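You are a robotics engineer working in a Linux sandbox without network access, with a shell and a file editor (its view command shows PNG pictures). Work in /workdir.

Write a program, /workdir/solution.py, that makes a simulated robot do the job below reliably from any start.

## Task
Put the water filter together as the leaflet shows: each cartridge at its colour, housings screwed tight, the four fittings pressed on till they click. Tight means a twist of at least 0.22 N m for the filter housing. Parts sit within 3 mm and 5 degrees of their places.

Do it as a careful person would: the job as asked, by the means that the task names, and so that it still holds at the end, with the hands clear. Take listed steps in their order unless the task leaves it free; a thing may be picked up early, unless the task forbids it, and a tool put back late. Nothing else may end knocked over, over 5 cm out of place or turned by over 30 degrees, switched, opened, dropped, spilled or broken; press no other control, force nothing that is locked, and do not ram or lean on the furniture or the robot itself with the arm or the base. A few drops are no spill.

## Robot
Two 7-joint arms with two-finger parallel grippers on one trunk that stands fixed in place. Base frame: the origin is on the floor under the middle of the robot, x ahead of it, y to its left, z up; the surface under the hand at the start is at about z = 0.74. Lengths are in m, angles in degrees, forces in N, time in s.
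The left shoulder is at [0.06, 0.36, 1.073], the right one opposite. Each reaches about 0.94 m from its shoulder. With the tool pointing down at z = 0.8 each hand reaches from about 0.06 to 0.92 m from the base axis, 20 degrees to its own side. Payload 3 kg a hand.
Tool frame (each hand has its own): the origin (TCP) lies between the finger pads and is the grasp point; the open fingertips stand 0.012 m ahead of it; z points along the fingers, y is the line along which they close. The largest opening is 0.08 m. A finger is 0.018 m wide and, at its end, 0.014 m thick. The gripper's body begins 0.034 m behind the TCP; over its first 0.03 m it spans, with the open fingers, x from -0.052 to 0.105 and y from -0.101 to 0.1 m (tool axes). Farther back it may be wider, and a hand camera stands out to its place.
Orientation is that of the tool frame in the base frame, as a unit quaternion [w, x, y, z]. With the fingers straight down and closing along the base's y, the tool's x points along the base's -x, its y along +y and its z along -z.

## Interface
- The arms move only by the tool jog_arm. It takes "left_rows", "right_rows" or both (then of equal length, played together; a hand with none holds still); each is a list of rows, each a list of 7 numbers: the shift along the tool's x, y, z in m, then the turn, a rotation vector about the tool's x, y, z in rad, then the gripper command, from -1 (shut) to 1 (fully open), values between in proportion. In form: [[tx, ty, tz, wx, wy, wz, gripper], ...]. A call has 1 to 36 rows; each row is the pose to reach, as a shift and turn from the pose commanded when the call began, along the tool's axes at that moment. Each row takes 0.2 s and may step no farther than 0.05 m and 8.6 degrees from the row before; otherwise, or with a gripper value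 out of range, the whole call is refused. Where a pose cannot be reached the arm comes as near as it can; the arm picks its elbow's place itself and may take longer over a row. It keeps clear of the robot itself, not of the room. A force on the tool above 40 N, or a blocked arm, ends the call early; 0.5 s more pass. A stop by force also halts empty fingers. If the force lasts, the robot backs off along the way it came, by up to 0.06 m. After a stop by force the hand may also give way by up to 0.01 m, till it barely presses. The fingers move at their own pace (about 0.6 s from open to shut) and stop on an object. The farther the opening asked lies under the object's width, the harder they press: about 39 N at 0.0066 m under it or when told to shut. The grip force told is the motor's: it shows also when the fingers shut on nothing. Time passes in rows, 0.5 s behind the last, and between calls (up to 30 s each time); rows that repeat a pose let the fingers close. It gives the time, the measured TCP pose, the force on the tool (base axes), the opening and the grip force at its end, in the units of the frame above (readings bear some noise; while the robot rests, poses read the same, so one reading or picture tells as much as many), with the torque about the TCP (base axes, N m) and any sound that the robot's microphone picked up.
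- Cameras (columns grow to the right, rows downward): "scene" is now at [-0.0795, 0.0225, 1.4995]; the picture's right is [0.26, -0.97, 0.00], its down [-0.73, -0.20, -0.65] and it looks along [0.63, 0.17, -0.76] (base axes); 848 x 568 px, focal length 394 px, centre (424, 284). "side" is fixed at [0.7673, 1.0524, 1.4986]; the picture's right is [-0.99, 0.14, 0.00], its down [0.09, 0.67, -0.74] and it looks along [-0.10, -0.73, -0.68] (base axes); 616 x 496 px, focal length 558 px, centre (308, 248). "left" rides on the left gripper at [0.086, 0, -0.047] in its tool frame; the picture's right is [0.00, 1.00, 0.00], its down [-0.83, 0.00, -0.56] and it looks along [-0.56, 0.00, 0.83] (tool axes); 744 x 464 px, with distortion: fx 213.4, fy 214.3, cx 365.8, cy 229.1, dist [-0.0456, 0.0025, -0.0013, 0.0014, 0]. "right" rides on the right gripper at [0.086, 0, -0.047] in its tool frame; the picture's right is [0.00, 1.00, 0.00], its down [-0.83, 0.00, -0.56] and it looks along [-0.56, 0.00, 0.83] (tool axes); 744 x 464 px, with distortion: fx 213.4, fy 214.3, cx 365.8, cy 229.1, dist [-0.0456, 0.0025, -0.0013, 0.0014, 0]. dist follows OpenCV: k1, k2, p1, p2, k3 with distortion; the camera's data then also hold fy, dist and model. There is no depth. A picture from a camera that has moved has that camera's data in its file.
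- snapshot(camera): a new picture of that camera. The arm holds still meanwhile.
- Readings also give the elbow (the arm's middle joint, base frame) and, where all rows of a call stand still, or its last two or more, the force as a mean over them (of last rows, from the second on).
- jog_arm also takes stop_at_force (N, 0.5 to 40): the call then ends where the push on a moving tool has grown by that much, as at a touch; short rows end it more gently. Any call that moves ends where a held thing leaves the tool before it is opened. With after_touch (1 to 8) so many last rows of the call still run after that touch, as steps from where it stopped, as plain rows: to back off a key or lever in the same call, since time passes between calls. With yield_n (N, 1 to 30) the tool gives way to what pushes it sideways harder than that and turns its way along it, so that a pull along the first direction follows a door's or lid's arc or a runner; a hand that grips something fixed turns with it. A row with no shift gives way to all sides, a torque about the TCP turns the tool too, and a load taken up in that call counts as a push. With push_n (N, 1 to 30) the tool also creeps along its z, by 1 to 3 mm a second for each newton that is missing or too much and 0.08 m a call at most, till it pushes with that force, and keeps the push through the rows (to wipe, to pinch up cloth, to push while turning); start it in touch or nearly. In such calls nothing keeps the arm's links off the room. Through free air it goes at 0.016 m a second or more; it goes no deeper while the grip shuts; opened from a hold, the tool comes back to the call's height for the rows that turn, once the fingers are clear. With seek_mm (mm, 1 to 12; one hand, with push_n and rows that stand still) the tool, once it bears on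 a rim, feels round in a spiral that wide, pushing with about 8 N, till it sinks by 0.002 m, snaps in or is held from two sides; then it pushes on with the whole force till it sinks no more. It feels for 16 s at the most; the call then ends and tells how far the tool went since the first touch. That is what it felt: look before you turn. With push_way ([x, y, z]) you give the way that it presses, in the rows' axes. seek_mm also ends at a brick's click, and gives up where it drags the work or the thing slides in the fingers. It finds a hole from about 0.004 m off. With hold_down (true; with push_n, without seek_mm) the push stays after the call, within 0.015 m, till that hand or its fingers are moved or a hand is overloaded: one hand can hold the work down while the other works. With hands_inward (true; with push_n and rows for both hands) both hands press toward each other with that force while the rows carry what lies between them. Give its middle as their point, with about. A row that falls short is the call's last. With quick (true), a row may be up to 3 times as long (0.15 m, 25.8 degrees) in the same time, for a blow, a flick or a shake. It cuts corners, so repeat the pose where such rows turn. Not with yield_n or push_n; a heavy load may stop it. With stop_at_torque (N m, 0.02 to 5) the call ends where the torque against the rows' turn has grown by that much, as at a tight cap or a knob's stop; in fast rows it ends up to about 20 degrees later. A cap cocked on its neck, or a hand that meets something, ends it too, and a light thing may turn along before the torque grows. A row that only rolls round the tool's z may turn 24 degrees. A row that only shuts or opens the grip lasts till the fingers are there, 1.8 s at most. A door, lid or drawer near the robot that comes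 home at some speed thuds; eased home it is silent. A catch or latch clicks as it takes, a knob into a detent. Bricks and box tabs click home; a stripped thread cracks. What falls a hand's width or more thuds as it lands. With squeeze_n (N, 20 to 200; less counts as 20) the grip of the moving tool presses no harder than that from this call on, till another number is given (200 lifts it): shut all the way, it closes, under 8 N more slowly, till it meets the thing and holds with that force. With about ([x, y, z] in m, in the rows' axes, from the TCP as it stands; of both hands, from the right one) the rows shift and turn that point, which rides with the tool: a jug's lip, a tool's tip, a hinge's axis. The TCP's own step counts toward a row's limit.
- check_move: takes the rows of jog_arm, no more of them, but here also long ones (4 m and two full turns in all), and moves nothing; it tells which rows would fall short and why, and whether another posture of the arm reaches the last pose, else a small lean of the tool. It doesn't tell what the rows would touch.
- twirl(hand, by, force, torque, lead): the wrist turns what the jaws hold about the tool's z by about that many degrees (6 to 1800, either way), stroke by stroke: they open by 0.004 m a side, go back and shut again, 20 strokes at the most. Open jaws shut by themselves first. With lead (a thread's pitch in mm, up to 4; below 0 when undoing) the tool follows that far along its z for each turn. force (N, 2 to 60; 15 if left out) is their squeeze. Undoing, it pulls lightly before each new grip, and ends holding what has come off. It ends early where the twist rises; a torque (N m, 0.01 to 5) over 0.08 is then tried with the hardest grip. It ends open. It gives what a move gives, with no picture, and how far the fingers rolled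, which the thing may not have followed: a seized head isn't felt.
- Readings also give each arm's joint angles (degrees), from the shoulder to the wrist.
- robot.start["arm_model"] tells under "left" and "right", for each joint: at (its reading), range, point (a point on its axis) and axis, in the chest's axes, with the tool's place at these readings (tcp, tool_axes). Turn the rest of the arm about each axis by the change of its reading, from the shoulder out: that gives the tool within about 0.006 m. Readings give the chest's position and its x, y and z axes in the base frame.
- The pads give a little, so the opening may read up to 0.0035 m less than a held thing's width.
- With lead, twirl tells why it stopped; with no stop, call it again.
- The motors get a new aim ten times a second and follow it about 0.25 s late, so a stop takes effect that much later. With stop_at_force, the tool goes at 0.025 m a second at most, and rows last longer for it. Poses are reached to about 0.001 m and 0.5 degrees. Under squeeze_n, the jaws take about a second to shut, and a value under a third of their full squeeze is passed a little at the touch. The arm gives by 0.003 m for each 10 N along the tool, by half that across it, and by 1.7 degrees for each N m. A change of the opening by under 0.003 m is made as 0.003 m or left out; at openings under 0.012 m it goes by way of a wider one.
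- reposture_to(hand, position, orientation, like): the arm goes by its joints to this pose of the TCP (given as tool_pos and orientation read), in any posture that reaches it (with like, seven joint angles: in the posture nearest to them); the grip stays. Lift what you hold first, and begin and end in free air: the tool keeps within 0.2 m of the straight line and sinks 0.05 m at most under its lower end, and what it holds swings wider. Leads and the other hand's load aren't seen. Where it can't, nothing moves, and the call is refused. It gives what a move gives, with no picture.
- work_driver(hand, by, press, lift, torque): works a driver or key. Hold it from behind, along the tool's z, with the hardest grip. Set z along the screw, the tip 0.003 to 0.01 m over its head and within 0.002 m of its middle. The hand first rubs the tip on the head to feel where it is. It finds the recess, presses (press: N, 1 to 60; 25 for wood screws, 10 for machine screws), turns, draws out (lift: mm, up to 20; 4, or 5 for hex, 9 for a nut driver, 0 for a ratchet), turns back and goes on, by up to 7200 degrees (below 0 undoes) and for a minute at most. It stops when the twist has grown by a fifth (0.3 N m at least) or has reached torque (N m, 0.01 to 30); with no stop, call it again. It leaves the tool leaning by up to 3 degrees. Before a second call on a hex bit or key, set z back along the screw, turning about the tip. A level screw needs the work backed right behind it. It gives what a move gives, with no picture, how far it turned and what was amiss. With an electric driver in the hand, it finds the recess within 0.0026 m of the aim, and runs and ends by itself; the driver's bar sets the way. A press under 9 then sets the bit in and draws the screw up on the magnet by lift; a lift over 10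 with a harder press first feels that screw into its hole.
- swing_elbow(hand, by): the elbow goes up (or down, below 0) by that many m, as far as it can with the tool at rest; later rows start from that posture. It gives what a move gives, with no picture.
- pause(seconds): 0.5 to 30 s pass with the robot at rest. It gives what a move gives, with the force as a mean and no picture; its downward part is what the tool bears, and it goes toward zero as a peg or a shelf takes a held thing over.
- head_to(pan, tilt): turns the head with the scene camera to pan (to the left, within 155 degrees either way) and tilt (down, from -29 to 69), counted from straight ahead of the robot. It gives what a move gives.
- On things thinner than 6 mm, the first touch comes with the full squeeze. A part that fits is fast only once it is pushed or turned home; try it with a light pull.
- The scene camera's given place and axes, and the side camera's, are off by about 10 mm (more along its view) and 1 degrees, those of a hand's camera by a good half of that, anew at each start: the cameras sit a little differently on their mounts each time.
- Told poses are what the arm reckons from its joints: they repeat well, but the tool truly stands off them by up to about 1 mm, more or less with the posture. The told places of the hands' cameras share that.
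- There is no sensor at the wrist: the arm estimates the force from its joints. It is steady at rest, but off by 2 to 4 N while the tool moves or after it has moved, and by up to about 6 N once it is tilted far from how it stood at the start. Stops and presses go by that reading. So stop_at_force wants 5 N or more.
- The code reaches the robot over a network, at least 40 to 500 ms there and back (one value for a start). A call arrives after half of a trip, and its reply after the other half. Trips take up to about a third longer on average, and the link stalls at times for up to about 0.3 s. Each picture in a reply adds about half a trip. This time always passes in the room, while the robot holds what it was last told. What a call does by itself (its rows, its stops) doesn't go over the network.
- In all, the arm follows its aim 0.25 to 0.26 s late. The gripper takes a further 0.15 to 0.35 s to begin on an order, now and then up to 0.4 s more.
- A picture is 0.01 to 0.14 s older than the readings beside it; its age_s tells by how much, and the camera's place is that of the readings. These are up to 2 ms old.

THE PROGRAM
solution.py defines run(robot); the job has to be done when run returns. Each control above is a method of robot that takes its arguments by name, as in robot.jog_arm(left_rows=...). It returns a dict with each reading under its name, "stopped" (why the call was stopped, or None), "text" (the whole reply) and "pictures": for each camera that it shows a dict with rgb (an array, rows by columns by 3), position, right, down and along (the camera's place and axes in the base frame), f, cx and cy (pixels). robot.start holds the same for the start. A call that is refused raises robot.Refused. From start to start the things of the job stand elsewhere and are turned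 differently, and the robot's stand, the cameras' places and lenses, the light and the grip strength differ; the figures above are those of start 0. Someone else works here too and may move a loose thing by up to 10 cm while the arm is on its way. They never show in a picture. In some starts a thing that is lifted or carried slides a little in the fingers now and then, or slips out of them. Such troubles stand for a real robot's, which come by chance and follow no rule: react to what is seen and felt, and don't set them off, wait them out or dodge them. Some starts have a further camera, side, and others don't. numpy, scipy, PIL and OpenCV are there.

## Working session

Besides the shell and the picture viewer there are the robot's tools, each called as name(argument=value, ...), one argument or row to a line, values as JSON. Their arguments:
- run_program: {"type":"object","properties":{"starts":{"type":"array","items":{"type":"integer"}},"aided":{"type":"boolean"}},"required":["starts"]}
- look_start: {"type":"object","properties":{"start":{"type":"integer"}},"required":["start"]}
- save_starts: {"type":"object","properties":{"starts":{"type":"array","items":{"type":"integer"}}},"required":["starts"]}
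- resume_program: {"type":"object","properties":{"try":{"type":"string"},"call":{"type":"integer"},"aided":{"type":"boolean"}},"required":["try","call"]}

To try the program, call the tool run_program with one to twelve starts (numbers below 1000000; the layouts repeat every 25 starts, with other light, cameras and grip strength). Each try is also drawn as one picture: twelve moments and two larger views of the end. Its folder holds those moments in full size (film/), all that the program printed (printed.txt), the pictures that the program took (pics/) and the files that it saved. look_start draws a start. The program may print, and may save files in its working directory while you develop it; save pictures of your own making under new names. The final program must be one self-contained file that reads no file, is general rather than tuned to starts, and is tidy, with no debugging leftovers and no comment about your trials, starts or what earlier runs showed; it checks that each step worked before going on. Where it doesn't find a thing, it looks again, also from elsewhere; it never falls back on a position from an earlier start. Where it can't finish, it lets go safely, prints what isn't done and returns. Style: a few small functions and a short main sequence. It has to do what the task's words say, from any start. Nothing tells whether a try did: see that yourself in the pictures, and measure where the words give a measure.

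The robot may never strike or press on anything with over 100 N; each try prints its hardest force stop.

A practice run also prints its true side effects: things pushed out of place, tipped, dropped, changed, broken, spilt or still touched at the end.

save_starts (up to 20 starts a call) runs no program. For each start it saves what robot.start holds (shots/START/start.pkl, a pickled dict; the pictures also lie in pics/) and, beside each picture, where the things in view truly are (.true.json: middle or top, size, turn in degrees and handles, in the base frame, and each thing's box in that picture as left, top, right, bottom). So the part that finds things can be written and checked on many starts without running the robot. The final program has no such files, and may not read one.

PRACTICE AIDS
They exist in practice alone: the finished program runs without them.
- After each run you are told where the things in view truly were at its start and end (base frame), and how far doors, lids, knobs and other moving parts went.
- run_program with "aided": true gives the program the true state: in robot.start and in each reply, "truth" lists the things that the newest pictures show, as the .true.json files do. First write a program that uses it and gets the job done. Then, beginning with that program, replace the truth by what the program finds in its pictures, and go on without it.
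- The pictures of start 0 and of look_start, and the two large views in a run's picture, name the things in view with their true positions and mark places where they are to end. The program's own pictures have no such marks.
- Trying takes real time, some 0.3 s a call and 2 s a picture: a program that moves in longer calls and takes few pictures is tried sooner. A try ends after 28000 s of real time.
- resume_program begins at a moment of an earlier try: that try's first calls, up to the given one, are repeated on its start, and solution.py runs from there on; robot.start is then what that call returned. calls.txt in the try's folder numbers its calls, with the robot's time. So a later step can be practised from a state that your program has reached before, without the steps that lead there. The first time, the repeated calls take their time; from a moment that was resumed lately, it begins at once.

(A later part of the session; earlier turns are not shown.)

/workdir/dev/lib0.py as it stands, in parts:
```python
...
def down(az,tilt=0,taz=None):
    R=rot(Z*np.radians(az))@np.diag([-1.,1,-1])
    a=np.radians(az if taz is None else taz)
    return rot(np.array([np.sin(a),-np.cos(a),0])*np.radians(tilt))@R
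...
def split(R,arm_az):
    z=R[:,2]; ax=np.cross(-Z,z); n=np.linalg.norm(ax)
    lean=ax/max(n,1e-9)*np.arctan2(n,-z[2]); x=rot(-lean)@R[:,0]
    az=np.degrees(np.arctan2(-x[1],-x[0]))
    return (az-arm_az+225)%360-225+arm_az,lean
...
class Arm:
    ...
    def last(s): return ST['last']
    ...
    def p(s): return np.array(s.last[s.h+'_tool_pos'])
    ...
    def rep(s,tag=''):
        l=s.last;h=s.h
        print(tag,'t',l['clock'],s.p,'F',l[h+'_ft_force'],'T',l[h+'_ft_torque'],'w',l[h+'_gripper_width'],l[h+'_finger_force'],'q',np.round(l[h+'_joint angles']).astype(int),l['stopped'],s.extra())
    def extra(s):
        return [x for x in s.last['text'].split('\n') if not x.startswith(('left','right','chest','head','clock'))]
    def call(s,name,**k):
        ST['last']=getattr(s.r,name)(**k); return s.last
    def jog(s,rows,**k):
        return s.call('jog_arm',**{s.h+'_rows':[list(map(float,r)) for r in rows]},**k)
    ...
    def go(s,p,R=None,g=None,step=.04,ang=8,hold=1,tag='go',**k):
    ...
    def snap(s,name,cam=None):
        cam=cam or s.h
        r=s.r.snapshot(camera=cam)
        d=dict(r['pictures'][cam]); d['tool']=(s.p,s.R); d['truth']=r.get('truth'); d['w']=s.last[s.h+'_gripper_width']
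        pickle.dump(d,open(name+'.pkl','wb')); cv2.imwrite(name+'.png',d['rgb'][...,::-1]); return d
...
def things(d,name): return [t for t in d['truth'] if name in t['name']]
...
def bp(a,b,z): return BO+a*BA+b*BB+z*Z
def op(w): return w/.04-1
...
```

resume_program(
  try="012_start3",
  call=52,
  aided=true,
)

```text
start 3: the program ran to its end; ended at 126 s after 33 calls; force stops 1, the hardest at 40 N; side effects: none; picture: runs/013_start3/film.png
truly, at the start (base frame, m): filter base middle [0.657, 0.292, 0.765], turned -137.0 degrees; housing seal middle [0.641, 0.465, 0.758], turned -129.0 degrees; sediment cartridge middle [0.825, 0.506, 0.785], turned -142.0 degrees; housing seal middle [0.591, 0.402, 0.758], turned -129.0 degrees; carbon cartridge middle [0.894, 0.563, 0.785], turned -148.0 degrees; housing seal middle [0.542, 0.34, 0.758], turned -129.0 degrees; mineral cartridge middle [0.942, 0.522, 0.785], turned -149.0 degrees; filter housing middle [0.513, 0.091, 0.794], turned -153.0 degrees; filter housing middle [0.424, 0.155, 0.794], turned -162.0 degrees; filter housing middle [0.441, 0.004, 0.794], turned -133.0 degrees; spout middle [0.792, 0.672, 0.801], turned -130.0 degrees; tap knob middle [0.702, 0.533, 0.758], turned -130.0 degrees; inlet elbow middle [0.764, 0.617, 0.766], turned -130.0 degrees; drain stopper middle [0.734, 0.571, 0.762], turned -130.0 degrees; feeder leaflet middle [0.651, -0.015, 0.873], turned 45.0 degrees; seal board middle [0.592, 0.402, 0.749], turned -128.0 degrees
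truly, at the end (base frame, m): filter base middle [0.656, 0.292, 0.765], turned -137.0 degrees; housing seal middle [0.724, 0.355, 0.776], turned -128.0 degrees; sediment cartridge middle [0.825, 0.506, 0.785], turned -142.0 degrees; housing seal middle [0.659, 0.295, 0.776], turned -128.0 degrees; carbon cartridge middle [0.894, 0.563, 0.785], turned -148.0 degrees; housing seal middle [0.596, 0.234, 0.776], turned -129.0 degrees; mineral cartridge middle [0.942, 0.522, 0.785], turned -149.0 degrees; filter housing middle [0.513, 0.091, 0.794], turned -153.0 degrees; filter housing middle [0.424, 0.155, 0.794], turned -162.0 degrees; filter housing middle [0.441, 0.004, 0.794], turned -133.0 degrees; spout middle [0.792, 0.672, 0.801], turned -130.0 degrees; tap knob middle [0.702, 0.533, 0.758], turned -130.0 degrees; inlet elbow middle [0.764, 0.617, 0.766], turned -130.0 degrees; drain stopper middle [0.734, 0.571, 0.762], turned -130.0 degrees; seal board middle [0.591, 0.403, 0.749], turned -128.0 degrees; water filter leaflet middle [0.961, 0.298, 0.873], turned -135.0 degrees
rdest at 40 N']
go err 0.0006 0.18 t 103.1 [0.658  0.2942 0.8067] F [0.6, 2.0, 1.8] T [0.01, 0.01, -0.12] w 0.0496 0.0 q [ 24  34 -18 115  18  34  40] None ['stops so far: 1, the hardest at 40 N']
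  >> 1 a 1 [0.659, 0.295, 0.789] [0.786, 0.792]
go err 0.0023 0.18 t 105.3 [0.6591 0.2942 0.8022] F [-0.9, 1.3, 6.8] T [-0.04, 0.07, -0.18] w 0.0496 0.1 q [ 24  35 -17 114  18  33  39] None ['stops so far: 1, the hardest at 40 N']
  >> 1 b 0 [0.659, 0.295, 0.789] [0.786, 0.791]
go err 0.0024 0.42 t 107.5 [0.6594 0.2944 0.7982] F [-0.1, 0.1, 9.7] T [0.03, 0.1, -0.12] w 0.0496 0.1 q [ 24  35 -17 114  18  32  39] None ['stops so far: 1, the hardest at 40 N']
  >> 1 c 0 [0.659, 0.295, 0.785] [0.782, 0.787]
go err 0.0004 0.18 t 110.0 [0.6586 0.2941 0.7899] F [3.6, 0.8, 12.1] T [-0.09, 0.06, -0.18] w 0.0496 0.0 q [ 23  36 -17 114  19  32  39] None ['stops so far: 1, the hardest at 40 N']
  >> 1 d 0 [0.659, 0.295, 0.776] [0.774, 0.779]
go err 0.0042 0.53 t 112.0 [0.6574 0.2949 0.826 ] F [0.3, 0.0, 0.9] T [0.2, -0.12, -0.08] w 0.0496 0.2 q [ 25  32 -18 115  16  36  40] None ['stops so far: 1, the hardest at 40 N']
  >> 1 e 0 [0.659, 0.295, 0.776] [0.774, 0.779]
go err 0.0005 0.33 t 115.8 [0.7227 0.355  0.8296] F [-0.4, 1.7, 1.1] T [-0.26, -0.12, -0.01] w 0.0496 0.0 q [  1  38  -1 101   1  41 -45] None ['stops so far: 1, the hardest at 40 N']
go err 0.0010 0.21 t 117.5 [0.7217 0.3545 0.8072] F [1.1, 1.7, 2.0] T [-0.27, 0.01, -0.09] w 0.0496 0.1 q [  1  40  -1 100   1  39 -45] None ['stops so far: 1, the hardest at 40 N']
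  >> 0 a 0 [0.723, 0.355, 0.789] [0.786, 0.791]
go err 0.0019 0.21 t 119.7 [0.7228 0.3548 0.8019] F [-2.0, 0.6, 6.1] T [-0.09, -0.15, -0.12] w 0.0496 0.4 q [  1  41  -1 100   1  39 -45] None ['stops so far: 1, the hardest at 40 N']
  >> 0 b 0 [0.724, 0.355, 0.789] [0.786, 0.791]
go err 0.0031 0.35 t 121.7 [0.7235 0.3543 0.7989] F [-3.5, 0.8, 11.6] T [-0.18, 0.03, 0.01] w 0.05 0.8 q [  1  42  -1 100   1  39 -45] None ['stops so far: 1, the hardest at 40 N']
  >> 0 c 0 [0.724, 0.355, 0.786] [0.783, 0.788]
go err 0.0007 0.54 t 124.1 [0.7233 0.3547 0.7899] F [-0.1, -0.5, 9.2] T [-0.24, 0.12, -0.1] w 0.05 1.6 q [  2  43  -1 100   1  37 -45] None ['stops so far: 1, the hardest at 40 N']
  >> 0 d 1 [0.724, 0.355, 0.777] [0.774, 0.779]
go err 0.0047 0.58 t 126.1 [0.7216 0.3552 0.8254] F [1.6, 1.8, 0.8] T [-0.27, -0.02, -0.16] w 0.0496 0.1 q [  1  38  -1 100   1  42 -45] None ['stops so far: 1, the hardest at 40 N']
  >> 0 e 0 [0.724, 0.355, 0.776] [0.774, 0.779]
```

```bash
cd /workdir; tail -3 runs/013_start3/calls.txt; sed -i "s/if not x.startswith(('left','right','chest','head','clock'))/if not x.startswith(('left','right','chest','head','clock','stops so','stopped'))/; s/,l\['stopped'\],s.extra())/,(l['stopped'] or '')[15:90],s.extra())/" dev/lib0.py; cat > dev/e10.py <<'E'
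def run(robot):
    L=Arm(robot,'left')
    def show(tag,name):
        d=L.snap(tag)
        t=min(things(d,name),key=lambda t:np.linalg.norm(np.array(t['centre'])-L.p))
        b=things(d,'filter base')
        print('  >>',tag,t['tilt'],t['centre'],t['foot_top_z'],t['yaw'],b and b[0]['centre'])
    R=down(0,5); c=np.array([.8245,.506,.820])
    L.go(L.p+Z*.08,g=1); L.go(c+Z*.08,R); L.go(c,R,step=.02,hold=2); show('c0','sedi')
    L.jog([[0,0,0,0,0,0,-1]],squeeze_n=40); L.g=-1; L.rep('close'); L.go(c+Z*.07,R); show('c1','sedi')
    R=down(-45,5)
    for k,off in enumerate((.003,.002,.001,0)):
        L.go(bp(.088,off,.874),R,hold=2); show(f'c2{k}','sedi')
        L.go(bp(.088,off,.862),R,step=.002,stop_at_force=14,hold=2); show(f'c3{k}','sedi')
        if L.p[2]<.865: break
    L.go(bp(.088,off,.852),R,step=.002,stop_at_force=20,hold=2); show('c4','sedi')
    L.go(L.p,R,g=1,hold=3); L.go(L.p+Z*.06,R); show('c5','sedi')
    R=down(-45); c=np.array([.4235,.155,.840])
    L.go(np.array([*L.p[:2],.95])); L.go(c+Z*.10,R); L.go(c,R,step=.01,hold=2); show('h0','housing')
    L.jog([[0,0,0,0,0,0,-1]],squeeze_n=200); L.g=-1; L.rep('close'); L.go(c+Z*.14,R); show('h1','filter housing')
    L.go(bp(.088,0,.972),R,hold=2); show('h2','filter housing')
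    L.go(bp(.088,0,.895),R,step=.004,stop_at_force=10,hold=2); show('h3','filter housing')
    L.go(bp(.088,0,.875),R,step=.002,stop_at_force=10,hold=2); show('h4','filter housing')
E
cat dev/lib0.py dev/e10.py > solution.py
```

```text
83 124.2 s snapshot
84 126.1 s jog_arm
85 126.2 s snapshot
```

resume_program(
  try="013_start3",
  call=84,
  aided=true,
)

```text
start 3: the program ran to its end; ended at 178 s after 41 calls; force stops 0; side effects: wf housing1 is still touched; picture: runs/014_start3/film.png
truly, at the start (base frame, m): filter base middle [0.657, 0.292, 0.765], turned -137.0 degrees; housing seal middle [0.641, 0.465, 0.758], turned -129.0 degrees; sediment cartridge middle [0.825, 0.506, 0.785], turned -142.0 degrees; housing seal middle [0.591, 0.402, 0.758], turned -129.0 degrees; carbon cartridge middle [0.894, 0.563, 0.785], turned -148.0 degrees; housing seal middle [0.542, 0.34, 0.758], turned -129.0 degrees; mineral cartridge middle [0.942, 0.522, 0.785], turned -149.0 degrees; filter housing middle [0.513, 0.091, 0.794], turned -153.0 degrees; filter housing middle [0.424, 0.155, 0.794], turned -162.0 degrees; filter housing middle [0.441, 0.004, 0.794], turned -133.0 degrees; spout middle [0.792, 0.672, 0.801], turned -130.0 degrees; tap knob middle [0.702, 0.533, 0.758], turned -130.0 degrees; inlet elbow middle [0.764, 0.617, 0.766], turned -130.0 degrees; drain stopper middle [0.734, 0.571, 0.762], turned -130.0 degrees; feeder leaflet middle [0.651, -0.015, 0.873], turned 45.0 degrees; seal board middle [0.592, 0.402, 0.749], turned -128.0 degrees
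truly, at the end (base frame, m): filter base middle [0.656, 0.292, 0.765], turned -137.0 degrees; housing seal middle [0.724, 0.356, 0.776], turned -128.0 degrees; sediment cartridge middle [0.724, 0.356, 0.822], turned 172.0 degrees; housing seal middle [0.659, 0.295, 0.776], turned -128.0 degrees; carbon cartridge middle [0.894, 0.563, 0.785], turned -148.0 degrees; housing seal middle [0.596, 0.235, 0.776], turned -129.0 degrees; mineral cartridge middle [0.942, 0.522, 0.785], turned -149.0 degrees; filter housing middle [0.513, 0.091, 0.794], turned -153.0 degrees; filter housing middle [0.723, 0.355, 0.843], turned -162.0 degrees; filter housing middle [0.441, 0.004, 0.794], turned -133.0 degrees; spout middle [0.792, 0.672, 0.801], turned -130.0 degrees; tap knob middle [0.702, 0.533, 0.758], turned -130.0 degrees; inlet elbow middle [0.764, 0.617, 0.766], turned -130.0 degrees; drain stopper middle [0.734, 0.571, 0.762], turned -130.0 degrees; seal board middle [0.591, 0.403, 0.749], turned -128.0 degrees; water filter leaflet middle [0.961, 0.298, 0.873], turned -135.0 degrees
.7, 1.0] T [-0.25, -0.07, -0.1] w 0.0376 40.1 q [ -1  32   2 105   5  39 -49]  []
  >> c23 1 [0.723, 0.354, 0.838] [0.792, 0.883] 172.0 [0.656, 0.292, 0.765]
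go err 0.0045 0.17 t 150.5 [0.7232 0.3544 0.8665] F [-0.7, 0.0, 12.0] T [-0.16, 0.3, -0.13] w 0.0376 39.9 q [ -1  33   1 104   4  40 -48]  []
  >> c33 0 [0.723, 0.355, 0.831] [0.786, 0.876] 172.0 [0.656, 0.292, 0.765]
go err 0.0065 0.11 t 153.3 [0.7239 0.3542 0.8584] F [-2.6, -0.9, 23.0] T [-0.13, 0.36, 0.01] w 0.0376 39.6 q [ -1  34   1 104   4  39 -49]  []
  >> c4 0 [0.724, 0.355, 0.823] [0.777, 0.868] 172.0 [0.656, 0.292, 0.765]
go err 0.0121 0.31 t 155.9 [0.7219 0.3553 0.8465] F [1.9, 0.2, 2.0] T [0.01, 0.1, -0.12] w 0.08 0.1 q [ -2  35   2 104   5  38 -49]  []
go err 0.0002 0.33 t 157.1 [0.7217 0.3553 0.9066] F [2.5, -0.4, 2.3] T [0.1, 0.17, -0.21] w 0.08 0.0 q [ -2  29   2 104   4  43 -48]  []
  >> c5 0 [0.724, 0.355, 0.822] [0.777, 0.867] 172.0 [0.656, 0.292, 0.765]
go err 0.0004 0.00 t 158.5 [0.7215 0.355  0.9502] F [1.0, 0.6, 1.7] T [-0.12, -0.05, -0.2] w 0.08 0.0 q [ -2  25   2 104   4  48 -48]  []
go err 0.0019 0.28 t 161.1 [0.4247 0.1535 0.9399] F [1.3, 1.7, 1.4] T [-0.1, 0.05, -0.09] w 0.08 0.1 q [ 15 -10  15 151   4  38 -18]  []
go err 0.0004 0.25 t 164.1 [0.4234 0.1549 0.8396] F [0.2, 0.9, 1.4] T [-0.06, -0.03, -0.09] w 0.08 0.0 q [ 15   7  14 153  -5  21 -12]  []
  >> h0 0 [0.424, 0.155, 0.794] [0.74, 0.848] -162.0 [0.656, 0.292, 0.765]
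close t 166.1 [0.4233 0.1549 0.8397] F [0.1, 0.9, 1.5] T [-0.07, -0.06, -0.09] w 0.0536 40.2 q [ 15   7  14 153  -5  21 -12]  []
go err 0.0007 0.36 t 167.7 [0.4232 0.1556 0.9802] F [1.7, -1.0, 1.6] T [-0.05, 0.19, -0.12] w 0.0536 40.2 q [ 15 -16  14 150   5  45 -20]  []
  >> h1 0 [0.424, 0.156, 0.934] [0.88, 0.989] -162.0 [0.656, 0.292, 0.765]
go err 0.0013 0.27 t 170.7 [0.7226 0.3555 0.9709] F [1.3, 1.0, 0.1] T [-0.15, 0.02, -0.01] w 0.0536 39.9 q [  0  25   1  98   0  56 -44]  []
  >> h2 0 [0.723, 0.356, 0.926] [0.871, 0.98] -162.0 [0.656, 0.292, 0.765]
go err 0.0003 0.24 t 175.7 [0.7229 0.3549 0.895 ] F [2.1, 1.2, 1.4] T [-0.2, 0.09, -0.02] w 0.0536 40.1 q [  0  32   1 101   0  48 -44]  []
  >> h3 0 [0.723, 0.355, 0.849] [0.795, 0.904] -162.0 [0.656, 0.292, 0.765]
go err 0.0132 0.18 t 178.2 [0.7229 0.3548 0.8882] F [1.3, 2.2, 1.8] T [-0.24, 0.06, 0.01] w 0.0536 40.1 q [  0  32   1 101  -1  47 -44] 8 (left hand): the force on the tool changed by as much as was asked; the c []
  >> h4 0 [0.723, 0.355, 0.843] [0.789, 0.897] -162.0 [0.656, 0.292, 0.765]
```

```bash
cd /workdir; cat runs/014_start3/printed.txt | cut -c1-200 | head -32
```

```text
go err 0.0003 0.00 t 127.4 [0.7214 0.3554 0.9055] F [1.0, 0.3, 0.1] T [-0.1, -0.02, -0.08] w 0.0796 0.0 q [  1  30  -1 100   0  50 -45]  []
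go err 0.0012 0.42 t 129.6 [0.8243 0.5059 0.8988] F [1.9, 0.2, 1.9] T [0.04, 0.1, -0.09] w 0.0796 0.0 q [ -4  51 -10  68  11  57 -16]  []
go err 0.0014 0.32 t 131.5 [0.8256 0.506  0.8208] F [1.7, 0.6, 1.6] T [-0.15, -0.01, -0.05] w 0.0796 0.0 q [ -5  58 -10  66  11  51 -16]  []
  >> c0 0 [0.825, 0.506, 0.785] [0.74, 0.83] -142.0 [0.656, 0.292, 0.765]
close t 133.3 [0.8256 0.506  0.8209] F [1.7, 0.7, 1.8] T [-0.13, -0.02, -0.05] w 0.0376 40.5 q [ -5  58 -10  66  11  51 -16]  []
go err 0.0003 0.36 t 134.5 [0.8244 0.5062 0.8898] F [1.5, 0.7, 0.3] T [-0.19, 0.01, -0.02] w 0.0376 39.6 q [ -4  52 -10  68  11  56 -16]  []
  >> c1 1 [0.825, 0.506, 0.854] [0.809, 0.899] -143.0 [0.656, 0.292, 0.765]
go err 0.0002 0.38 t 137.2 [0.7204 0.3568 0.874 ] F [1.7, 0.6, 0.6] T [-0.01, 0.15, -0.11] w 0.0376 40.1 q [ -1  32   1 105   5  40 -49]  []
  >> c20 0 [0.72, 0.357, 0.838] [0.793, 0.883] 172.0 [0.656, 0.292, 0.765]
go err 0.0087 0.46 t 139.5 [0.7213 0.3564 0.8707] F [1.7, -0.1, 0.9] T [-0.02, 0.19, -0.1] w 0.0376 39.6 q [ -1  32   1 104   4  40 -48] 8 (left hand): the force on the tool changed by as much as was 
  >> c30 1 [0.721, 0.358, 0.835] [0.79, 0.88] 172.0 [0.656, 0.292, 0.765]
go err 0.0005 0.24 t 140.9 [0.7213 0.3566 0.8737] F [1.8, -0.2, -0.2] T [-0.07, 0.22, -0.17] w 0.0376 39.9 q [ -1  32   1 105   5  40 -49]  []
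  >> c21 0 [0.721, 0.357, 0.838] [0.793, 0.883] 172.0 [0.656, 0.292, 0.765]
go err 0.0050 0.46 t 143.3 [0.7227 0.3544 0.8664] F [3.1, -2.0, 6.4] T [-0.25, 0.01, -0.12] w 0.0376 39.6 q [ -1  33   1 105   5  39 -49]  []
  >> c31 0 [0.723, 0.356, 0.831] [0.786, 0.876] 172.0 [0.656, 0.292, 0.765]
go err 0.0080 0.33 t 144.7 [0.7208 0.3567 0.8662] F [3.9, -0.6, -4.3] T [-0.35, -0.05, -0.1] w 0.0376 39.6 q [ -1  33   1 105   4  39 -48]  []
  >> c22 0 [0.721, 0.357, 0.831] [0.786, 0.876] 172.0 [0.655, 0.293, 0.765]
go err 0.0046 0.50 t 146.5 [0.7215 0.3565 0.8665] F [-1.6, 2.0, 3.3] T [-0.15, 0.28, -0.02] w 0.0376 39.6 q [ -1  33   1 104   4  40 -48]  []
  >> c32 0 [0.721, 0.357, 0.831] [0.786, 0.876] 172.0 [0.655, 0.293, 0.765]
go err 0.0010 0.56 t 148.1 [0.7228 0.3538 0.8737] F [1.7, 1.7, 1.0] T [-0.25, -0.07, -0.1] w 0.0376 40.1 q [ -1  32   2 105   5  39 -49]  []
  >> c23 1 [0.723, 0.354, 0.838] [0.792, 0.883] 172.0 [0.656, 0.292, 0.765]
go err 0.0045 0.17 t 150.5 [0.7232 0.3544 0.8665] F [-0.7, 0.0, 12.0] T [-0.16, 0.3, -0.13] w 0.0376 39.9 q [ -1  33   1 104   4  40 -48]  []
  >> c33 0 [0.723, 0.355, 0.831] [0.786, 0.876] 172.0 [0.656, 0.292, 0.765]
go err 0.0065 0.11 t 153.3 [0.7239 0.3542 0.8584] F [-2.6, -0.9, 23.0] T [-0.13, 0.36, 0.01] w 0.0376 39.6 q [ -1  34   1 104   4  39 -49]  []
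  >> c4 0 [0.724, 0.355, 0.823] [0.777, 0.868] 172.0 [0.656, 0.292, 0.765]
go err 0.0121 0.31 t 155.9 [0.7219 0.3553 0.8465] F [1.9, 0.2, 2.0] T [0.01, 0.1, -0.12] w 0.08 0.1 q [ -2  35   2 104   5  38 -49]  []
go err 0.0002 0.33 t 157.1 [0.7217 0.3553 0.9066] F [2.5, -0.4, 2.3] T [0.1, 0.17, -0.21] w 0.08 0.0 q [ -2  29   2 104   4  43 -48]  []
  >> c5 0 [0.724, 0.355, 0.822] [0.777, 0.867] 172.0 [0.656, 0.292, 0.765]
go err 0.0004 0.00 t 158.5 [0.7215 0.355  0.9502] F [1.0, 0.6, 1.7] T [-0.12, -0.05, -0.2] w 0.08 0.0 q [ -2  25   2 104   4  48 -48]  []
go err 0.0019 0.28 t 161.1 [0.4247 0.1535 0.9399] F [1.3, 1.7, 1.4] T [-0.1, 0.05, -0.09] w 0.08 0.1 q [ 15 -10  15 151   4  38 -18]  []
go err 0.0004 0.25 t 164.1 [0.4234 0.1549 0.8396] F [0.2, 0.9, 1.4] T [-0.06, -0.03, -0.09] w 0.08 0.0 q [ 15   7  14 153  -5  21 -12]  []
  >> h0 0 [0.424, 0.155, 0.794] [0.74, 0.848] -162.0 [0.656, 0.292, 0.765]
```

```bash
cd /workdir; tail -2 runs/014_start3/calls.txt; cat > dev/e11.py <<'E'
def run(robot):
    L=Arm(robot,'left')
    def show(tag,name='filter housing'):
        d=L.snap(tag)
        t=min(things(d,name),key=lambda t:np.linalg.norm(np.array(t['centre'])-L.p))
        b=things(d,'filter base'); c=things(d,'sedi')
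        print('  >>',tag,t['tilt'],t['centre'],t['foot_top_z'],t['yaw'],b and (b[0]['centre'],b[0]['yaw']),c and c[0]['foot_top_z'])
    L.g=-1
    for k in range(9):
        L.jog([[0,0,0,0,0,np.radians(20*j),-1] for j in range(1,8)] ,push_n=8,stop_at_torque=.35); L.rep('turn'); show(f't{k}')
        if L.last['stopped']: break
        p=L.p; L.jog([[0,0,0,0,0,0,op(.066)]]); 
        L.jog([[0,0,0,0,0,-np.radians(20*j),op(.066)] for j in range(1,8)]); L.jog([[0,0,0,0,0,0,-1]]); L.rep('back')
    L.call('pause',seconds=1); L.rep('pause')
E
cat dev/lib0.py dev/e11.py > solution.py
```

```text
124 178.2 s jog_arm
125 178.3 s snapshot
```

resume_program(
  try="014_start3",
  call=124,
  aided=true,
)

```text
start 3: the program ran to its end; ended at 231 s after 33 calls; force stops 0; side effects: wf housing1 is still touched; picture: runs/015_start3/film.png
truly, at the start (base frame, m): filter base middle [0.657, 0.292, 0.765], turned -137.0 degrees; housing seal middle [0.641, 0.465, 0.758], turned -129.0 degrees; sediment cartridge middle [0.825, 0.506, 0.785], turned -142.0 degrees; housing seal middle [0.591, 0.402, 0.758], turned -129.0 degrees; carbon cartridge middle [0.894, 0.563, 0.785], turned -148.0 degrees; housing seal middle [0.542, 0.34, 0.758], turned -129.0 degrees; mineral cartridge middle [0.942, 0.522, 0.785], turned -149.0 degrees; filter housing middle [0.513, 0.091, 0.794], turned -153.0 degrees; filter housing middle [0.424, 0.155, 0.794], turned -162.0 degrees; filter housing middle [0.441, 0.004, 0.794], turned -133.0 degrees; spout middle [0.792, 0.672, 0.801], turned -130.0 degrees; tap knob middle [0.702, 0.533, 0.758], turned -130.0 degrees; inlet elbow middle [0.764, 0.617, 0.766], turned -130.0 degrees; drain stopper middle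 [0.734, 0.571, 0.762], turned -130.0 degrees; feeder leaflet middle [0.651, -0.015, 0.873], turned 45.0 degrees; seal board middle [0.592, 0.402, 0.749], turned -128.0 degrees
truly, at the end (base frame, m): filter base middle [0.648, 0.302, 0.765], turned -145.0 degrees; housing seal middle [0.723, 0.356, 0.776], turned -136.0 degrees; sediment cartridge middle [0.724, 0.355, 0.821], turned 164.0 degrees; housing seal middle [0.651, 0.305, 0.776], turned -136.0 degrees; carbon cartridge middle [0.894, 0.563, 0.785], turned -148.0 degrees; housing seal middle [0.58, 0.254, 0.776], turned -137.0 degrees; mineral cartridge middle [0.942, 0.522, 0.785], turned -149.0 degrees; filter housing middle [0.513, 0.091, 0.794], turned -153.0 degrees; filter housing middle [0.723, 0.355, 0.833], turned 10.0 degrees; filter housing middle [0.441, 0.004, 0.794], turned -133.0 degrees; spout middle [0.792, 0.672, 0.801], turned -130.0 degrees; tap knob middle [0.702, 0.533, 0.758], turned -130.0 degrees; inlet elbow middle [0.764, 0.617, 0.766], turned -130.0 degrees; drain stopper middle [0.734, 0.571, 0.762], turned -130.0 degrees; seal board middle [0.591, 0.403, 0.749], turned -128.0 degrees; water filter leaflet middle [0.961, 0.298, 0.873], turned -135.0 degrees
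01  -20   49 -173]  []
  >> t0 0 [0.723, 0.355, 0.841] [0.787, 0.895] 57.0 ([0.656, 0.292, 0.765], -137.0) [0.777, 0.867]
back t 186.3 [0.723  0.3539 0.8837] F [1.7, -0.4, 3.0] T [-0.15, 0.23, 0.01] w 0.0536 40.4 q [ -1  32   2 101  -2  46 -44]  []
turn t 188.6 [0.7214 0.3548 0.8823] F [-4.4, 1.6, 7.6] T [-0.48, -0.08, -0.03] w 0.0536 40.0 q [ -24   36   28  101  -21   48 -172]  []
  >> t1 0 [0.723, 0.355, 0.839] [0.785, 0.893] -83.0 ([0.656, 0.292, 0.765], -137.0) [0.777, 0.867]
back t 194.0 [0.7227 0.3545 0.8796] F [2.0, 2.0, 3.1] T [-0.24, 0.02, -0.02] w 0.054 39.8 q [ -2  33   3 101  -2  46 -43]  []
turn t 196.4 [0.7221 0.3544 0.8783] F [-5.2, 2.2, 8.2] T [-0.4, -0.03, -0.04] w 0.054 39.8 q [ -25   37   29  101  -23   48 -171]  []
  >> t2 0 [0.723, 0.355, 0.838] [0.784, 0.892] 137.0 ([0.656, 0.292, 0.765], -137.0) [0.777, 0.867]
back t 202.4 [0.7224 0.3549 0.8759] F [1.7, 1.5, 0.6] T [-0.38, 0.15, 0.07] w 0.0543 40.2 q [ -3  33   4 101  -3  46 -43]  []
turn t 204.7 [0.7227 0.3544 0.8747] F [-0.8, 0.5, 7.6] T [-0.44, 0.18, -0.16] w 0.0543 40.2 q [ -26   38   30  100  -24   48 -170]  []
  >> t3 0 [0.723, 0.355, 0.836] [0.782, 0.89] -3.0 ([0.656, 0.292, 0.765], -137.0) [0.777, 0.867]
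back t 210.5 [0.7225 0.3543 0.8724] F [1.4, -0.2, 1.4] T [0.04, 0.07, 0.05] w 0.0543 40.2 q [ -3  34   4 101  -4  45 -42]  []
turn t 212.8 [0.7224 0.3541 0.8707] F [-0.6, 2.9, 6.7] T [-0.51, 0.19, -0.21] w 0.0543 40.2 q [ -27   38   30  100  -24   48 -170]  []
  >> t4 0 [0.723, 0.355, 0.835] [0.781, 0.889] -143.0 ([0.656, 0.292, 0.765], -137.0) [0.777, 0.867]
back t 218.4 [0.7224 0.3545 0.8685] F [-0.5, 2.1, 1.4] T [-0.33, -0.11, -0.17] w 0.054 39.9 q [ -4  34   5 101  -4  44 -42]  []
turn t 221.7 [0.7225 0.3543 0.8671] F [-0.8, 1.9, 7.2] T [-0.48, -0.02, -0.15] w 0.054 39.1 q [ -27   39   31  100  -25   48 -170]  []
  >> t5 0 [0.723, 0.355, 0.833] [0.779, 0.887] 76.0 ([0.656, 0.292, 0.765], -137.0) [0.777, 0.867]
back t 227.6 [0.7226 0.3546 0.8639] F [0.8, 0.0, 2.5] T [-0.29, 0.36, -0.14] w 0.054 40.6 q [ -4  34   6 101  -4  45 -42]  []
turn t 229.3 [0.7222 0.3555 0.8632] F [-0.5, 2.7, 0.9] T [-0.33, -0.19, -0.07] w 0.0538 39.5 q [ -16   36   18  101  -15   46 -103] 5 (left hand): the torque grew by the amount asked; the commanded pose is n []
  >> t6 0 [0.723, 0.355, 0.833] [0.779, 0.887] 10.0 ([0.648, 0.302, 0.765], -145.0) [0.776, 0.866]
pause t 231.1 [0.7223 0.3554 0.8632] F [-0.4, 4.5, 0.4] T [-0.41, 0.05, -0.08] w 0.0538 39.2 q [ -16   36   18  101  -15   46 -104]  []
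```

```bash
cd /workdir; cat runs/015_start3/printed.txt | cut -c1-250 | head -32
```

```text
turn t 180.5 [0.7223 0.3547 0.8866] F [-3.2, 3.7, 5.4] T [-0.58, -0.18, -0.1] w 0.0536 39.9 q [ -23   35   26  101  -20   49 -173]  []
  >> t0 0 [0.723, 0.355, 0.841] [0.787, 0.895] 57.0 ([0.656, 0.292, 0.765], -137.0) [0.777, 0.867]
back t 186.3 [0.723  0.3539 0.8837] F [1.7, -0.4, 3.0] T [-0.15, 0.23, 0.01] w 0.0536 40.4 q [ -1  32   2 101  -2  46 -44]  []
turn t 188.6 [0.7214 0.3548 0.8823] F [-4.4, 1.6, 7.6] T [-0.48, -0.08, -0.03] w 0.0536 40.0 q [ -24   36   28  101  -21   48 -172]  []
  >> t1 0 [0.723, 0.355, 0.839] [0.785, 0.893] -83.0 ([0.656, 0.292, 0.765], -137.0) [0.777, 0.867]
back t 194.0 [0.7227 0.3545 0.8796] F [2.0, 2.0, 3.1] T [-0.24, 0.02, -0.02] w 0.054 39.8 q [ -2  33   3 101  -2  46 -43]  []
turn t 196.4 [0.7221 0.3544 0.8783] F [-5.2, 2.2, 8.2] T [-0.4, -0.03, -0.04] w 0.054 39.8 q [ -25   37   29  101  -23   48 -171]  []
  >> t2 0 [0.723, 0.355, 0.838] [0.784, 0.892] 137.0 ([0.656, 0.292, 0.765], -137.0) [0.777, 0.867]
back t 202.4 [0.7224 0.3549 0.8759] F [1.7, 1.5, 0.6] T [-0.38, 0.15, 0.07] w 0.0543 40.2 q [ -3  33   4 101  -3  46 -43]  []
turn t 204.7 [0.7227 0.3544 0.8747] F [-0.8, 0.5, 7.6] T [-0.44, 0.18, -0.16] w 0.0543 40.2 q [ -26   38   30  100  -24   48 -170]  []
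  >> t3 0 [0.723, 0.355, 0.836] [0.782, 0.89] -3.0 ([0.656, 0.292, 0.765], -137.0) [0.777, 0.867]
back t 210.5 [0.7225 0.3543 0.8724] F [1.4, -0.2, 1.4] T [0.04, 0.07, 0.05] w 0.0543 40.2 q [ -3  34   4 101  -4  45 -42]  []
turn t 212.8 [0.7224 0.3541 0.8707] F [-0.6, 2.9, 6.7] T [-0.51, 0.19, -0.21] w 0.0543 40.2 q [ -27   38   30  100  -24   48 -170]  []
  >> t4 0 [0.723, 0.355, 0.835] [0.781, 0.889] -143.0 ([0.656, 0.292, 0.765], -137.0) [0.777, 0.867]
back t 218.4 [0.7224 0.3545 0.8685] F [-0.5, 2.1, 1.4] T [-0.33, -0.11, -0.17] w 0.054 39.9 q [ -4  34   5 101  -4  44 -42]  []
turn t 221.7 [0.7225 0.3543 0.8671] F [-0.8, 1.9, 7.2] T [-0.48, -0.02, -0.15] w 0.054 39.1 q [ -27   39   31  100  -25   48 -170]  []
  >> t5 0 [0.723, 0.355, 0.833] [0.779, 0.887] 76.0 ([0.656, 0.292, 0.765], -137.0) [0.777, 0.867]
back t 227.6 [0.7226 0.3546 0.8639] F [0.8, 0.0, 2.5] T [-0.29, 0.36, -0.14] w 0.054 40.6 q [ -4  34   6 101  -4  45 -42]  []
turn t 229.3 [0.7222 0.3555 0.8632] F [-0.5, 2.7, 0.9] T [-0.33, -0.19, -0.07] w 0.0538 39.5 q [ -16   36   18  101  -15   46 -103] 5 (left hand): the torque grew by the amount asked; the commanded pose is n []
  >> t6 0 [0.723, 0.355, 0.833] [0.779, 0.887] 10.0 ([0.648, 0.302, 0.765], -145.0) [0.776, 0.866]
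pause t 231.1 [0.7223 0.3554 0.8632] F [-0.4, 4.5, 0.4] T [-0.41, 0.05, -0.08] w 0.0538 39.2 q [ -16   36   18  101  -15   46 -104]  []
```

```bash
cd /workdir; tail -6 runs/015_start3/calls.txt; cat > dev/e12.py <<'E'
def run(robot):
    L=Arm(robot,'left'); L.g=-1
    def show(tag,name='filter housing'):
        d=robot.snapshot(camera='left')
        t=min(things(d,name),key=lambda t:np.linalg.norm(np.array(t['centre'])-L.p))
        b=things(d,'filter base')
        print(tag,'az %.1f'%split(L.R,0)[0],'T',L.last['left_ft_torque'],'F',L.last['left_ft_force'],t['foot_top_z'],t['yaw'],b and b[0]['yaw'],(L.last['stopped'] or '')[:60],L.extra())
    show('0')
    for k in range(20):
        L.jog([[0,0,0,0,0,np.radians(j),-1] for j in (2,4,4,4,4)]); show(k)
E
cat dev/lib0.py dev/e12.py > solution.py
```

```text
152 223.7 s jog_arm
153 225.8 s jog_arm
154 227.6 s jog_arm
155 229.3 s jog_arm
156 229.4 s snapshot
157 231.1 s pause
```

resume_program(
  try="015_start3",
  call=154,
  aided=true,
)

```text
start 3: the program ran to its end; ended at 265 s after 41 calls; force stops 0; side effects: wf housing1 is still touched; picture: runs/016_start3/film.png
truly, at the start (base frame, m): filter base middle [0.657, 0.292, 0.765], turned -137.0 degrees; housing seal middle [0.641, 0.465, 0.758], turned -129.0 degrees; sediment cartridge middle [0.825, 0.506, 0.785], turned -142.0 degrees; housing seal middle [0.591, 0.402, 0.758], turned -129.0 degrees; carbon cartridge middle [0.894, 0.563, 0.785], turned -148.0 degrees; housing seal middle [0.542, 0.34, 0.758], turned -129.0 degrees; mineral cartridge middle [0.942, 0.522, 0.785], turned -149.0 degrees; filter housing middle [0.513, 0.091, 0.794], turned -153.0 degrees; filter housing middle [0.424, 0.155, 0.794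], turned -162.0 degrees; filter housing middle [0.441, 0.004, 0.794], turned -133.0 degrees; spout middle [0.792, 0.672, 0.801], turned -130.0 degrees; tap knob middle [0.702, 0.533, 0.758], turned -130.0 degrees; inlet elbow middle [0.764, 0.617, 0.766], turned -130.0 degrees; drain stopper middle [0.734, 0.571, 0.762], turned -130.0 degrees; feeder leaflet middle [0.651, -0.015, 0.873], turned 45.0 degrees; seal board middle [0.592, 0.402, 0.749], turned -128.0 degrees
truly, at the end (base frame, m): filter base middle [0.646, 0.305, 0.765], turned -147.0 degrees; housing seal middle [0.724, 0.355, 0.776], turned -139.0 degrees; sediment cartridge middle [0.724, 0.355, 0.821], turned 161.0 degrees; housing seal middle [0.648, 0.308, 0.776], turned -139.0 degrees; carbon cartridge middle [0.894, 0.563, 0.785], turned -148.0 degrees; housing seal middle [0.576, 0.26, 0.776], turned -140.0 degrees; mineral cartridge middle [0.942, 0.522, 0.785], turned -149.0 degrees; filter housing middle [0.513, 0.091, 0.794], turned -153.0 degrees; filter housing middle [0.723, 0.355, 0.832], turned 0.0 degrees; filter housing middle [0.441, 0.004, 0.794], turned -133.0 degrees; spout middle [0.792, 0.672, 0.801], turned -130.0 degrees; tap knob middle [0.702, 0.533, 0.758], turned -130.0 degrees; inlet elbow middle [0.764, 0.617, 0.766], turned -130.0 degrees; drain stopper middle [0.734, 0.571, 0.762], turned -130.0 degrees; seal board middle [0.589, 0.406, 0.749], turned -130.0 degrees; water filter leaflet middle [0.961, 0.298, 0.873], turned -135.0 degrees
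0 az -44.8 T [-0.29, 0.36, -0.14] F [0.8, 0.0, 2.5] [0.779, 0.887] 76.0 -137.0  []
0 az -49.2 T [-0.47, 0.52, -0.11] F [1.9, 1.6, 1.6] [0.779, 0.887] 72.0 -137.0  []
1 az -53.2 T [-0.18, -0.02, -0.03] F [1.1, 1.2, 1.5] [0.779, 0.887] 68.0 -137.0  []
2 az -57.2 T [-0.69, 0.65, -0.06] F [2.7, 2.6, 2.1] [0.779, 0.887] 64.0 -137.0  []
3 az -61.2 T [-0.68, 0.47, -0.1] F [0.2, 1.4, 2.6] [0.779, 0.887] 60.0 -137.0  []
4 az -65.3 T [0.06, 0.04, -0.02] F [3.9, 0.8, 0.8] [0.779, 0.887] 56.0 -137.0  []
5 az -68.9 T [-0.02, 0.22, -0.06] F [1.4, -0.1, 1.4] [0.779, 0.887] 52.0 -137.0  []
6 az -73.2 T [0.06, -0.29, 0.07] F [-0.2, 0.5, 0.8] [0.779, 0.887] 48.0 -137.0  []
7 az -76.9 T [-0.41, 0.89, -0.17] F [3.3, 2.2, 2.8] [0.779, 0.887] 44.0 -137.0  []
8 az -80.9 T [-0.34, 0.63, -0.06] F [1.2, 2.4, 2.9] [0.779, 0.887] 41.0 -137.0  []
9 az -85.1 T [0.0, -0.71, -0.15] F [-0.8, 0.6, 1.0] [0.779, 0.887] 37.0 -137.0  []
10 az -89.4 T [-0.31, 0.42, -0.13] F [2.6, 1.8, 2.6] [0.779, 0.887] 33.0 -137.0  []
11 az -92.8 T [0.04, -0.43, -0.07] F [2.7, 0.7, 1.0] [0.779, 0.887] 29.0 -137.0  []
12 az -96.9 T [-0.29, 0.86, -0.05] F [3.7, 1.1, 2.5] [0.779, 0.887] 26.0 -137.0  []
13 az -100.9 T [-0.2, 0.4, -0.13] F [1.7, 1.8, 2.5] [0.779, 0.887] 22.0 -137.0  []
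14 az -104.9 T [-0.17, 0.21, -0.09] F [1.1, 4.7, 2.6] [0.779, 0.887] 18.0 -137.0  []
15 az -108.7 T [-0.2, 0.02, 0.14] F [0.9, 3.5, 1.7] [0.778, 0.886] 14.0 -137.0  []
16 az -112.0 T [-0.24, 0.29, 0.52] F [0.6, -0.5, 2.7] [0.778, 0.886] 12.0 -137.0  []
17 az -116.7 T [-0.07, -0.52, 0.27] F [-1.4, 0.5, 1.6] [0.778, 0.886] 7.0 -140.0  []
18 az -120.5 T [-0.17, 0.09, 0.3] F [2.4, -0.1, 0.2] [0.778, 0.886] 4.0 -144.0  []
19 az -124.2 T [-0.12, -0.04, 0.51] F [3.6, -0.7, -0.7] [0.778, 0.886] 0.0 -147.0  []
```

```bash
cd /workdir; cat > dev/e13.py <<'E'
def run(robot):
    L=Arm(robot,'left')
    def show(tag,name):
        d=L.snap(tag); t=things(d,name); b=things(d,'filter base')
        if t: t=t[0]; print('  >>',tag,t['tilt'],t['centre'],t['foot_top_z'],t['yaw'],b and b[0]['centre'])
    def push(p,R,name,tag,zs):
        for k,z in enumerate(zs):
            L.go(p+Z*z,R,step=.002,hold=3); show(f'{tag}p{k}',name)
    def pick(c,R,name,tag,w):
        L.go(np.array([*L.p[:2],.92])); L.go(np.array([*c[:2],.92]),R,g=op(w)); L.go(c+Z*.02,R,step=.02); L.go(c,R,step=.004,hold=2,stop_at_force=10); show(tag+'0',name)
        L.jog([[0,0,0,0,0,0,-1]],squeeze_n=200); L.g=-1; L.rep('close'); show(tag+'1',name); L.go(c+Z*.02,R,step=.004); L.go(c+Z*.11,R); show(tag+'2',name)
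    R=down(50); c=np.array([.734,.571,.775]); pick(c,R,'stopper','s',.04)
    p=bp(.158,.024,.775+.026); L.go(p+Z*.05,R); L.go(p+Z*.018,R,step=.01,hold=2); show('s3','stopper')
    push(p,R,'stopper','s',(.008,.004,0,-.003,-.006)); L.go(L.p+Z*.002,R); L.jog([[0,0,0,0,0,0,0]]); L.g=0; L.go(L.p+Z*.05,R); show('s4','stopper')
    n=np.array([-.766,.643,0]); R=down(50,12); c=np.array([.7682,.6135,.778])+.0055*n; pick(c,R,'elbow','e',.05)
    R=down(np.degrees(BY)+25,12); p=bp(.158,-.022,.778+.026)+.0055*R[:,1]; L.go(p+Z*.05,R); L.go(p+Z*.018,R,step=.01,hold=2); show('e3','elbow')
    push(p,R,'elbow','e',(.008,.004,0,-.003,-.006))
    L.go(L.p+Z*.002,R); R=down(np.degrees(BY),12); p=bp(.158,-.022,L.p[2])+.0055*R[:,1]; L.go(p,R,ang=3,hold=2); show('e4','elbow')
    push(p,R,'elbow','f',(-.003,-.006))
    L.go(L.p+Z*.002,R); L.jog([[0,0,0,0,0,0,.2]]); L.g=.2; L.go(L.p+Z*.05,R); show('e5','elbow')
E
cat dev/lib0.py dev/e13.py > solution.py
```

```text
(no output)
```

resume_program(
  try="013_start3",
  call=84,
  aided=true,
)

```text
start 3: the program ran to its end; ended at 199 s after 61 calls; force stops 0; side effects: none; picture: runs/017_start3/film.png
truly, at the start (base frame, m): filter base middle [0.657, 0.292, 0.765], turned -137.0 degrees; housing seal middle [0.641, 0.465, 0.758], turned -129.0 degrees; sediment cartridge middle [0.825, 0.506, 0.785], turned -142.0 degrees; housing seal middle [0.591, 0.402, 0.758], turned -129.0 degrees; carbon cartridge middle [0.894, 0.563, 0.785], turned -148.0 degrees; housing seal middle [0.542, 0.34, 0.758], turned -129.0 degrees; mineral cartridge middle [0.942, 0.522, 0.785], turned -149.0 degrees; filter housing middle [0.513, 0.091, 0.794], turned -153.0 degrees; filter housing middle [0.424, 0.155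, 0.794], turned -162.0 degrees; filter housing middle [0.441, 0.004, 0.794], turned -133.0 degrees; spout middle [0.792, 0.672, 0.801], turned -130.0 degrees; tap knob middle [0.702, 0.533, 0.758], turned -130.0 degrees; inlet elbow middle [0.764, 0.617, 0.766], turned -130.0 degrees; drain stopper middle [0.734, 0.571, 0.762], turned -130.0 degrees; feeder leaflet middle [0.651, -0.015, 0.873], turned 45.0 degrees; seal board middle [0.592, 0.402, 0.749], turned -128.0 degrees
truly, at the end (base frame, m): filter base middle [0.655, 0.295, 0.765], turned -136.0 degrees; housing seal middle [0.721, 0.359, 0.776], turned -127.0 degrees; sediment cartridge middle [0.833, 0.502, 0.785], turned -139.0 degrees; housing seal middle [0.657, 0.298, 0.776], turned -127.0 degrees; carbon cartridge middle [0.894, 0.563, 0.785], turned -148.0 degrees; housing seal middle [0.595, 0.236, 0.776], turned -128.0 degrees; mineral cartridge middle [0.942, 0.522, 0.785], turned -149.0 degrees; filter housing middle [0.513, 0.091, 0.794], turned -153.0 degrees; filter housing middle [0.424, 0.155, 0.794], turned -162.0 degrees; filter housing middle [0.441, 0.004, 0.794], turned -133.0 degrees; spout middle [0.792, 0.672, 0.801], turned -129.0 degrees; tap knob middle [0.702, 0.533, 0.758], turned -129.0 degrees; inlet elbow middle [0.781, 0.394, 0.792], turned -110.0 degrees; drain stopper middle [0.753, 0.425, 0.788], turned -128.0 degrees; water filter leaflet middle [0.961, 0.298, 0.873], turned -135.0 degrees; seal board middle [0.591, 0.403, 0.749], turned -128.0 degrees
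 48 -28  87  12  45  63]  []
go err 0.0005 0.33 t 175.7 [0.7837 0.389  0.8216] F [2.2, 1.3, 2.5] T [-0.25, 0.07, 0.07] w 0.0281 39.6 q [ 21  51 -27  87  13  42  63]  []
  >> e3 0 [0.784, 0.389, 0.81] [0.792, 0.828] -111.0 [0.656, 0.292, 0.765]
go err 0.0006 0.35 t 178.1 [0.7839 0.3891 0.8118] F [1.9, 1.0, 2.0] T [-0.1, 0.03, 0.04] w 0.0281 39.7 q [ 20  52 -26  86  14  42  63]  []
  >> ep0 0 [0.784, 0.388, 0.8] [0.782, 0.818] -111.0 [0.656, 0.292, 0.765]
go err 0.0002 0.43 t 179.9 [0.7836 0.3888 0.8082] F [1.1, 4.2, 1.1] T [-0.3, -0.02, 0.09] w 0.0281 40.0 q [ 21  52 -26  87  13  41  63]  []
  >> ep1 0 [0.784, 0.388, 0.796] [0.778, 0.814] -111.0 [0.656, 0.292, 0.765]
go err 0.0014 0.18 t 181.9 [0.7838 0.3888 0.8054] F [1.9, 4.8, 2.2] T [0.02, -0.11, 0.07] w 0.0281 39.8 q [ 20  53 -26  86  14  41  63]  []
  >> ep2 0 [0.784, 0.388, 0.794] [0.776, 0.811] -111.0 [0.656, 0.292, 0.765]
go err 0.0043 0.20 t 183.9 [0.784  0.3888 0.8053] F [-1.2, 4.3, 11.2] T [0.03, -0.04, 0.04] w 0.0281 40.2 q [ 20  53 -26  86  14  41  63]  []
  >> ep3 0 [0.784, 0.388, 0.793] [0.776, 0.811] -111.0 [0.656, 0.292, 0.765]
go err 0.0063 0.43 t 186.1 [0.7839 0.3891 0.8043] F [-5.0, 6.2, 20.7] T [-0.03, 0.04, 0.09] w 0.0281 39.5 q [ 20  53 -26  86  14  40  63]  ['heard: snap']
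  >> ep4 0 [0.784, 0.388, 0.792] [0.774, 0.81] -112.0 [0.656, 0.292, 0.765]
go err 0.0020 0.26 t 187.3 [0.784  0.3891 0.8043] F [-3.2, 6.0, 17.1] T [-0.14, 0.02, -0.13] w 0.0279 40.7 q [ 20  53 -26  86  13  41  63]  []
go err 0.0028 0.98 t 190.6 [0.7841 0.3894 0.8019] F [-3.2, 3.1, 13.9] T [-0.22, -0.13, 0.19] w 0.0283 39.9 q [ 15  50 -19  90  10  33  40]  []
  >> e4 0 [0.785, 0.388, 0.792] [0.775, 0.81] -112.0 [0.657, 0.291, 0.765]
go err 0.0015 0.35 t 192.2 [0.7842 0.3894 0.8017] F [-6.5, 2.0, 14.1] T [-0.26, -0.16, 0.23] w 0.0281 39.9 q [ 15  50 -18  90  10  33  38]  []
  >> fp0 0 [0.785, 0.388, 0.792] [0.775, 0.81] -112.0 [0.657, 0.291, 0.765]
go err 0.0035 0.55 t 193.9 [0.7855 0.3892 0.8014] F [-7.9, 0.3, 19.9] T [-0.28, -0.11, -0.03] w 0.0281 39.9 q [ 14  50 -18  90  10  33  38]  []
  >> fp1 0 [0.786, 0.388, 0.792] [0.775, 0.81] -112.0 [0.657, 0.292, 0.765]
go err 0.0020 0.32 t 195.2 [0.7855 0.3892 0.8014] F [-5.8, -0.6, 16.1] T [-0.33, -0.14, 0.0] w 0.0281 39.8 q [ 14  50 -18  90  10  33  38]  []
go err 0.0093 1.13 t 198.4 [0.7858 0.3907 0.8422] F [1.1, 0.9, 1.1] T [-0.09, 0.06, -0.02] w 0.0483 0.0 q [ 16  46 -20  90   9  38  40]  []
  >> e5 0 [0.781, 0.394, 0.792] [0.775, 0.81] -110.0 [0.655, 0.295, 0.765]
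```

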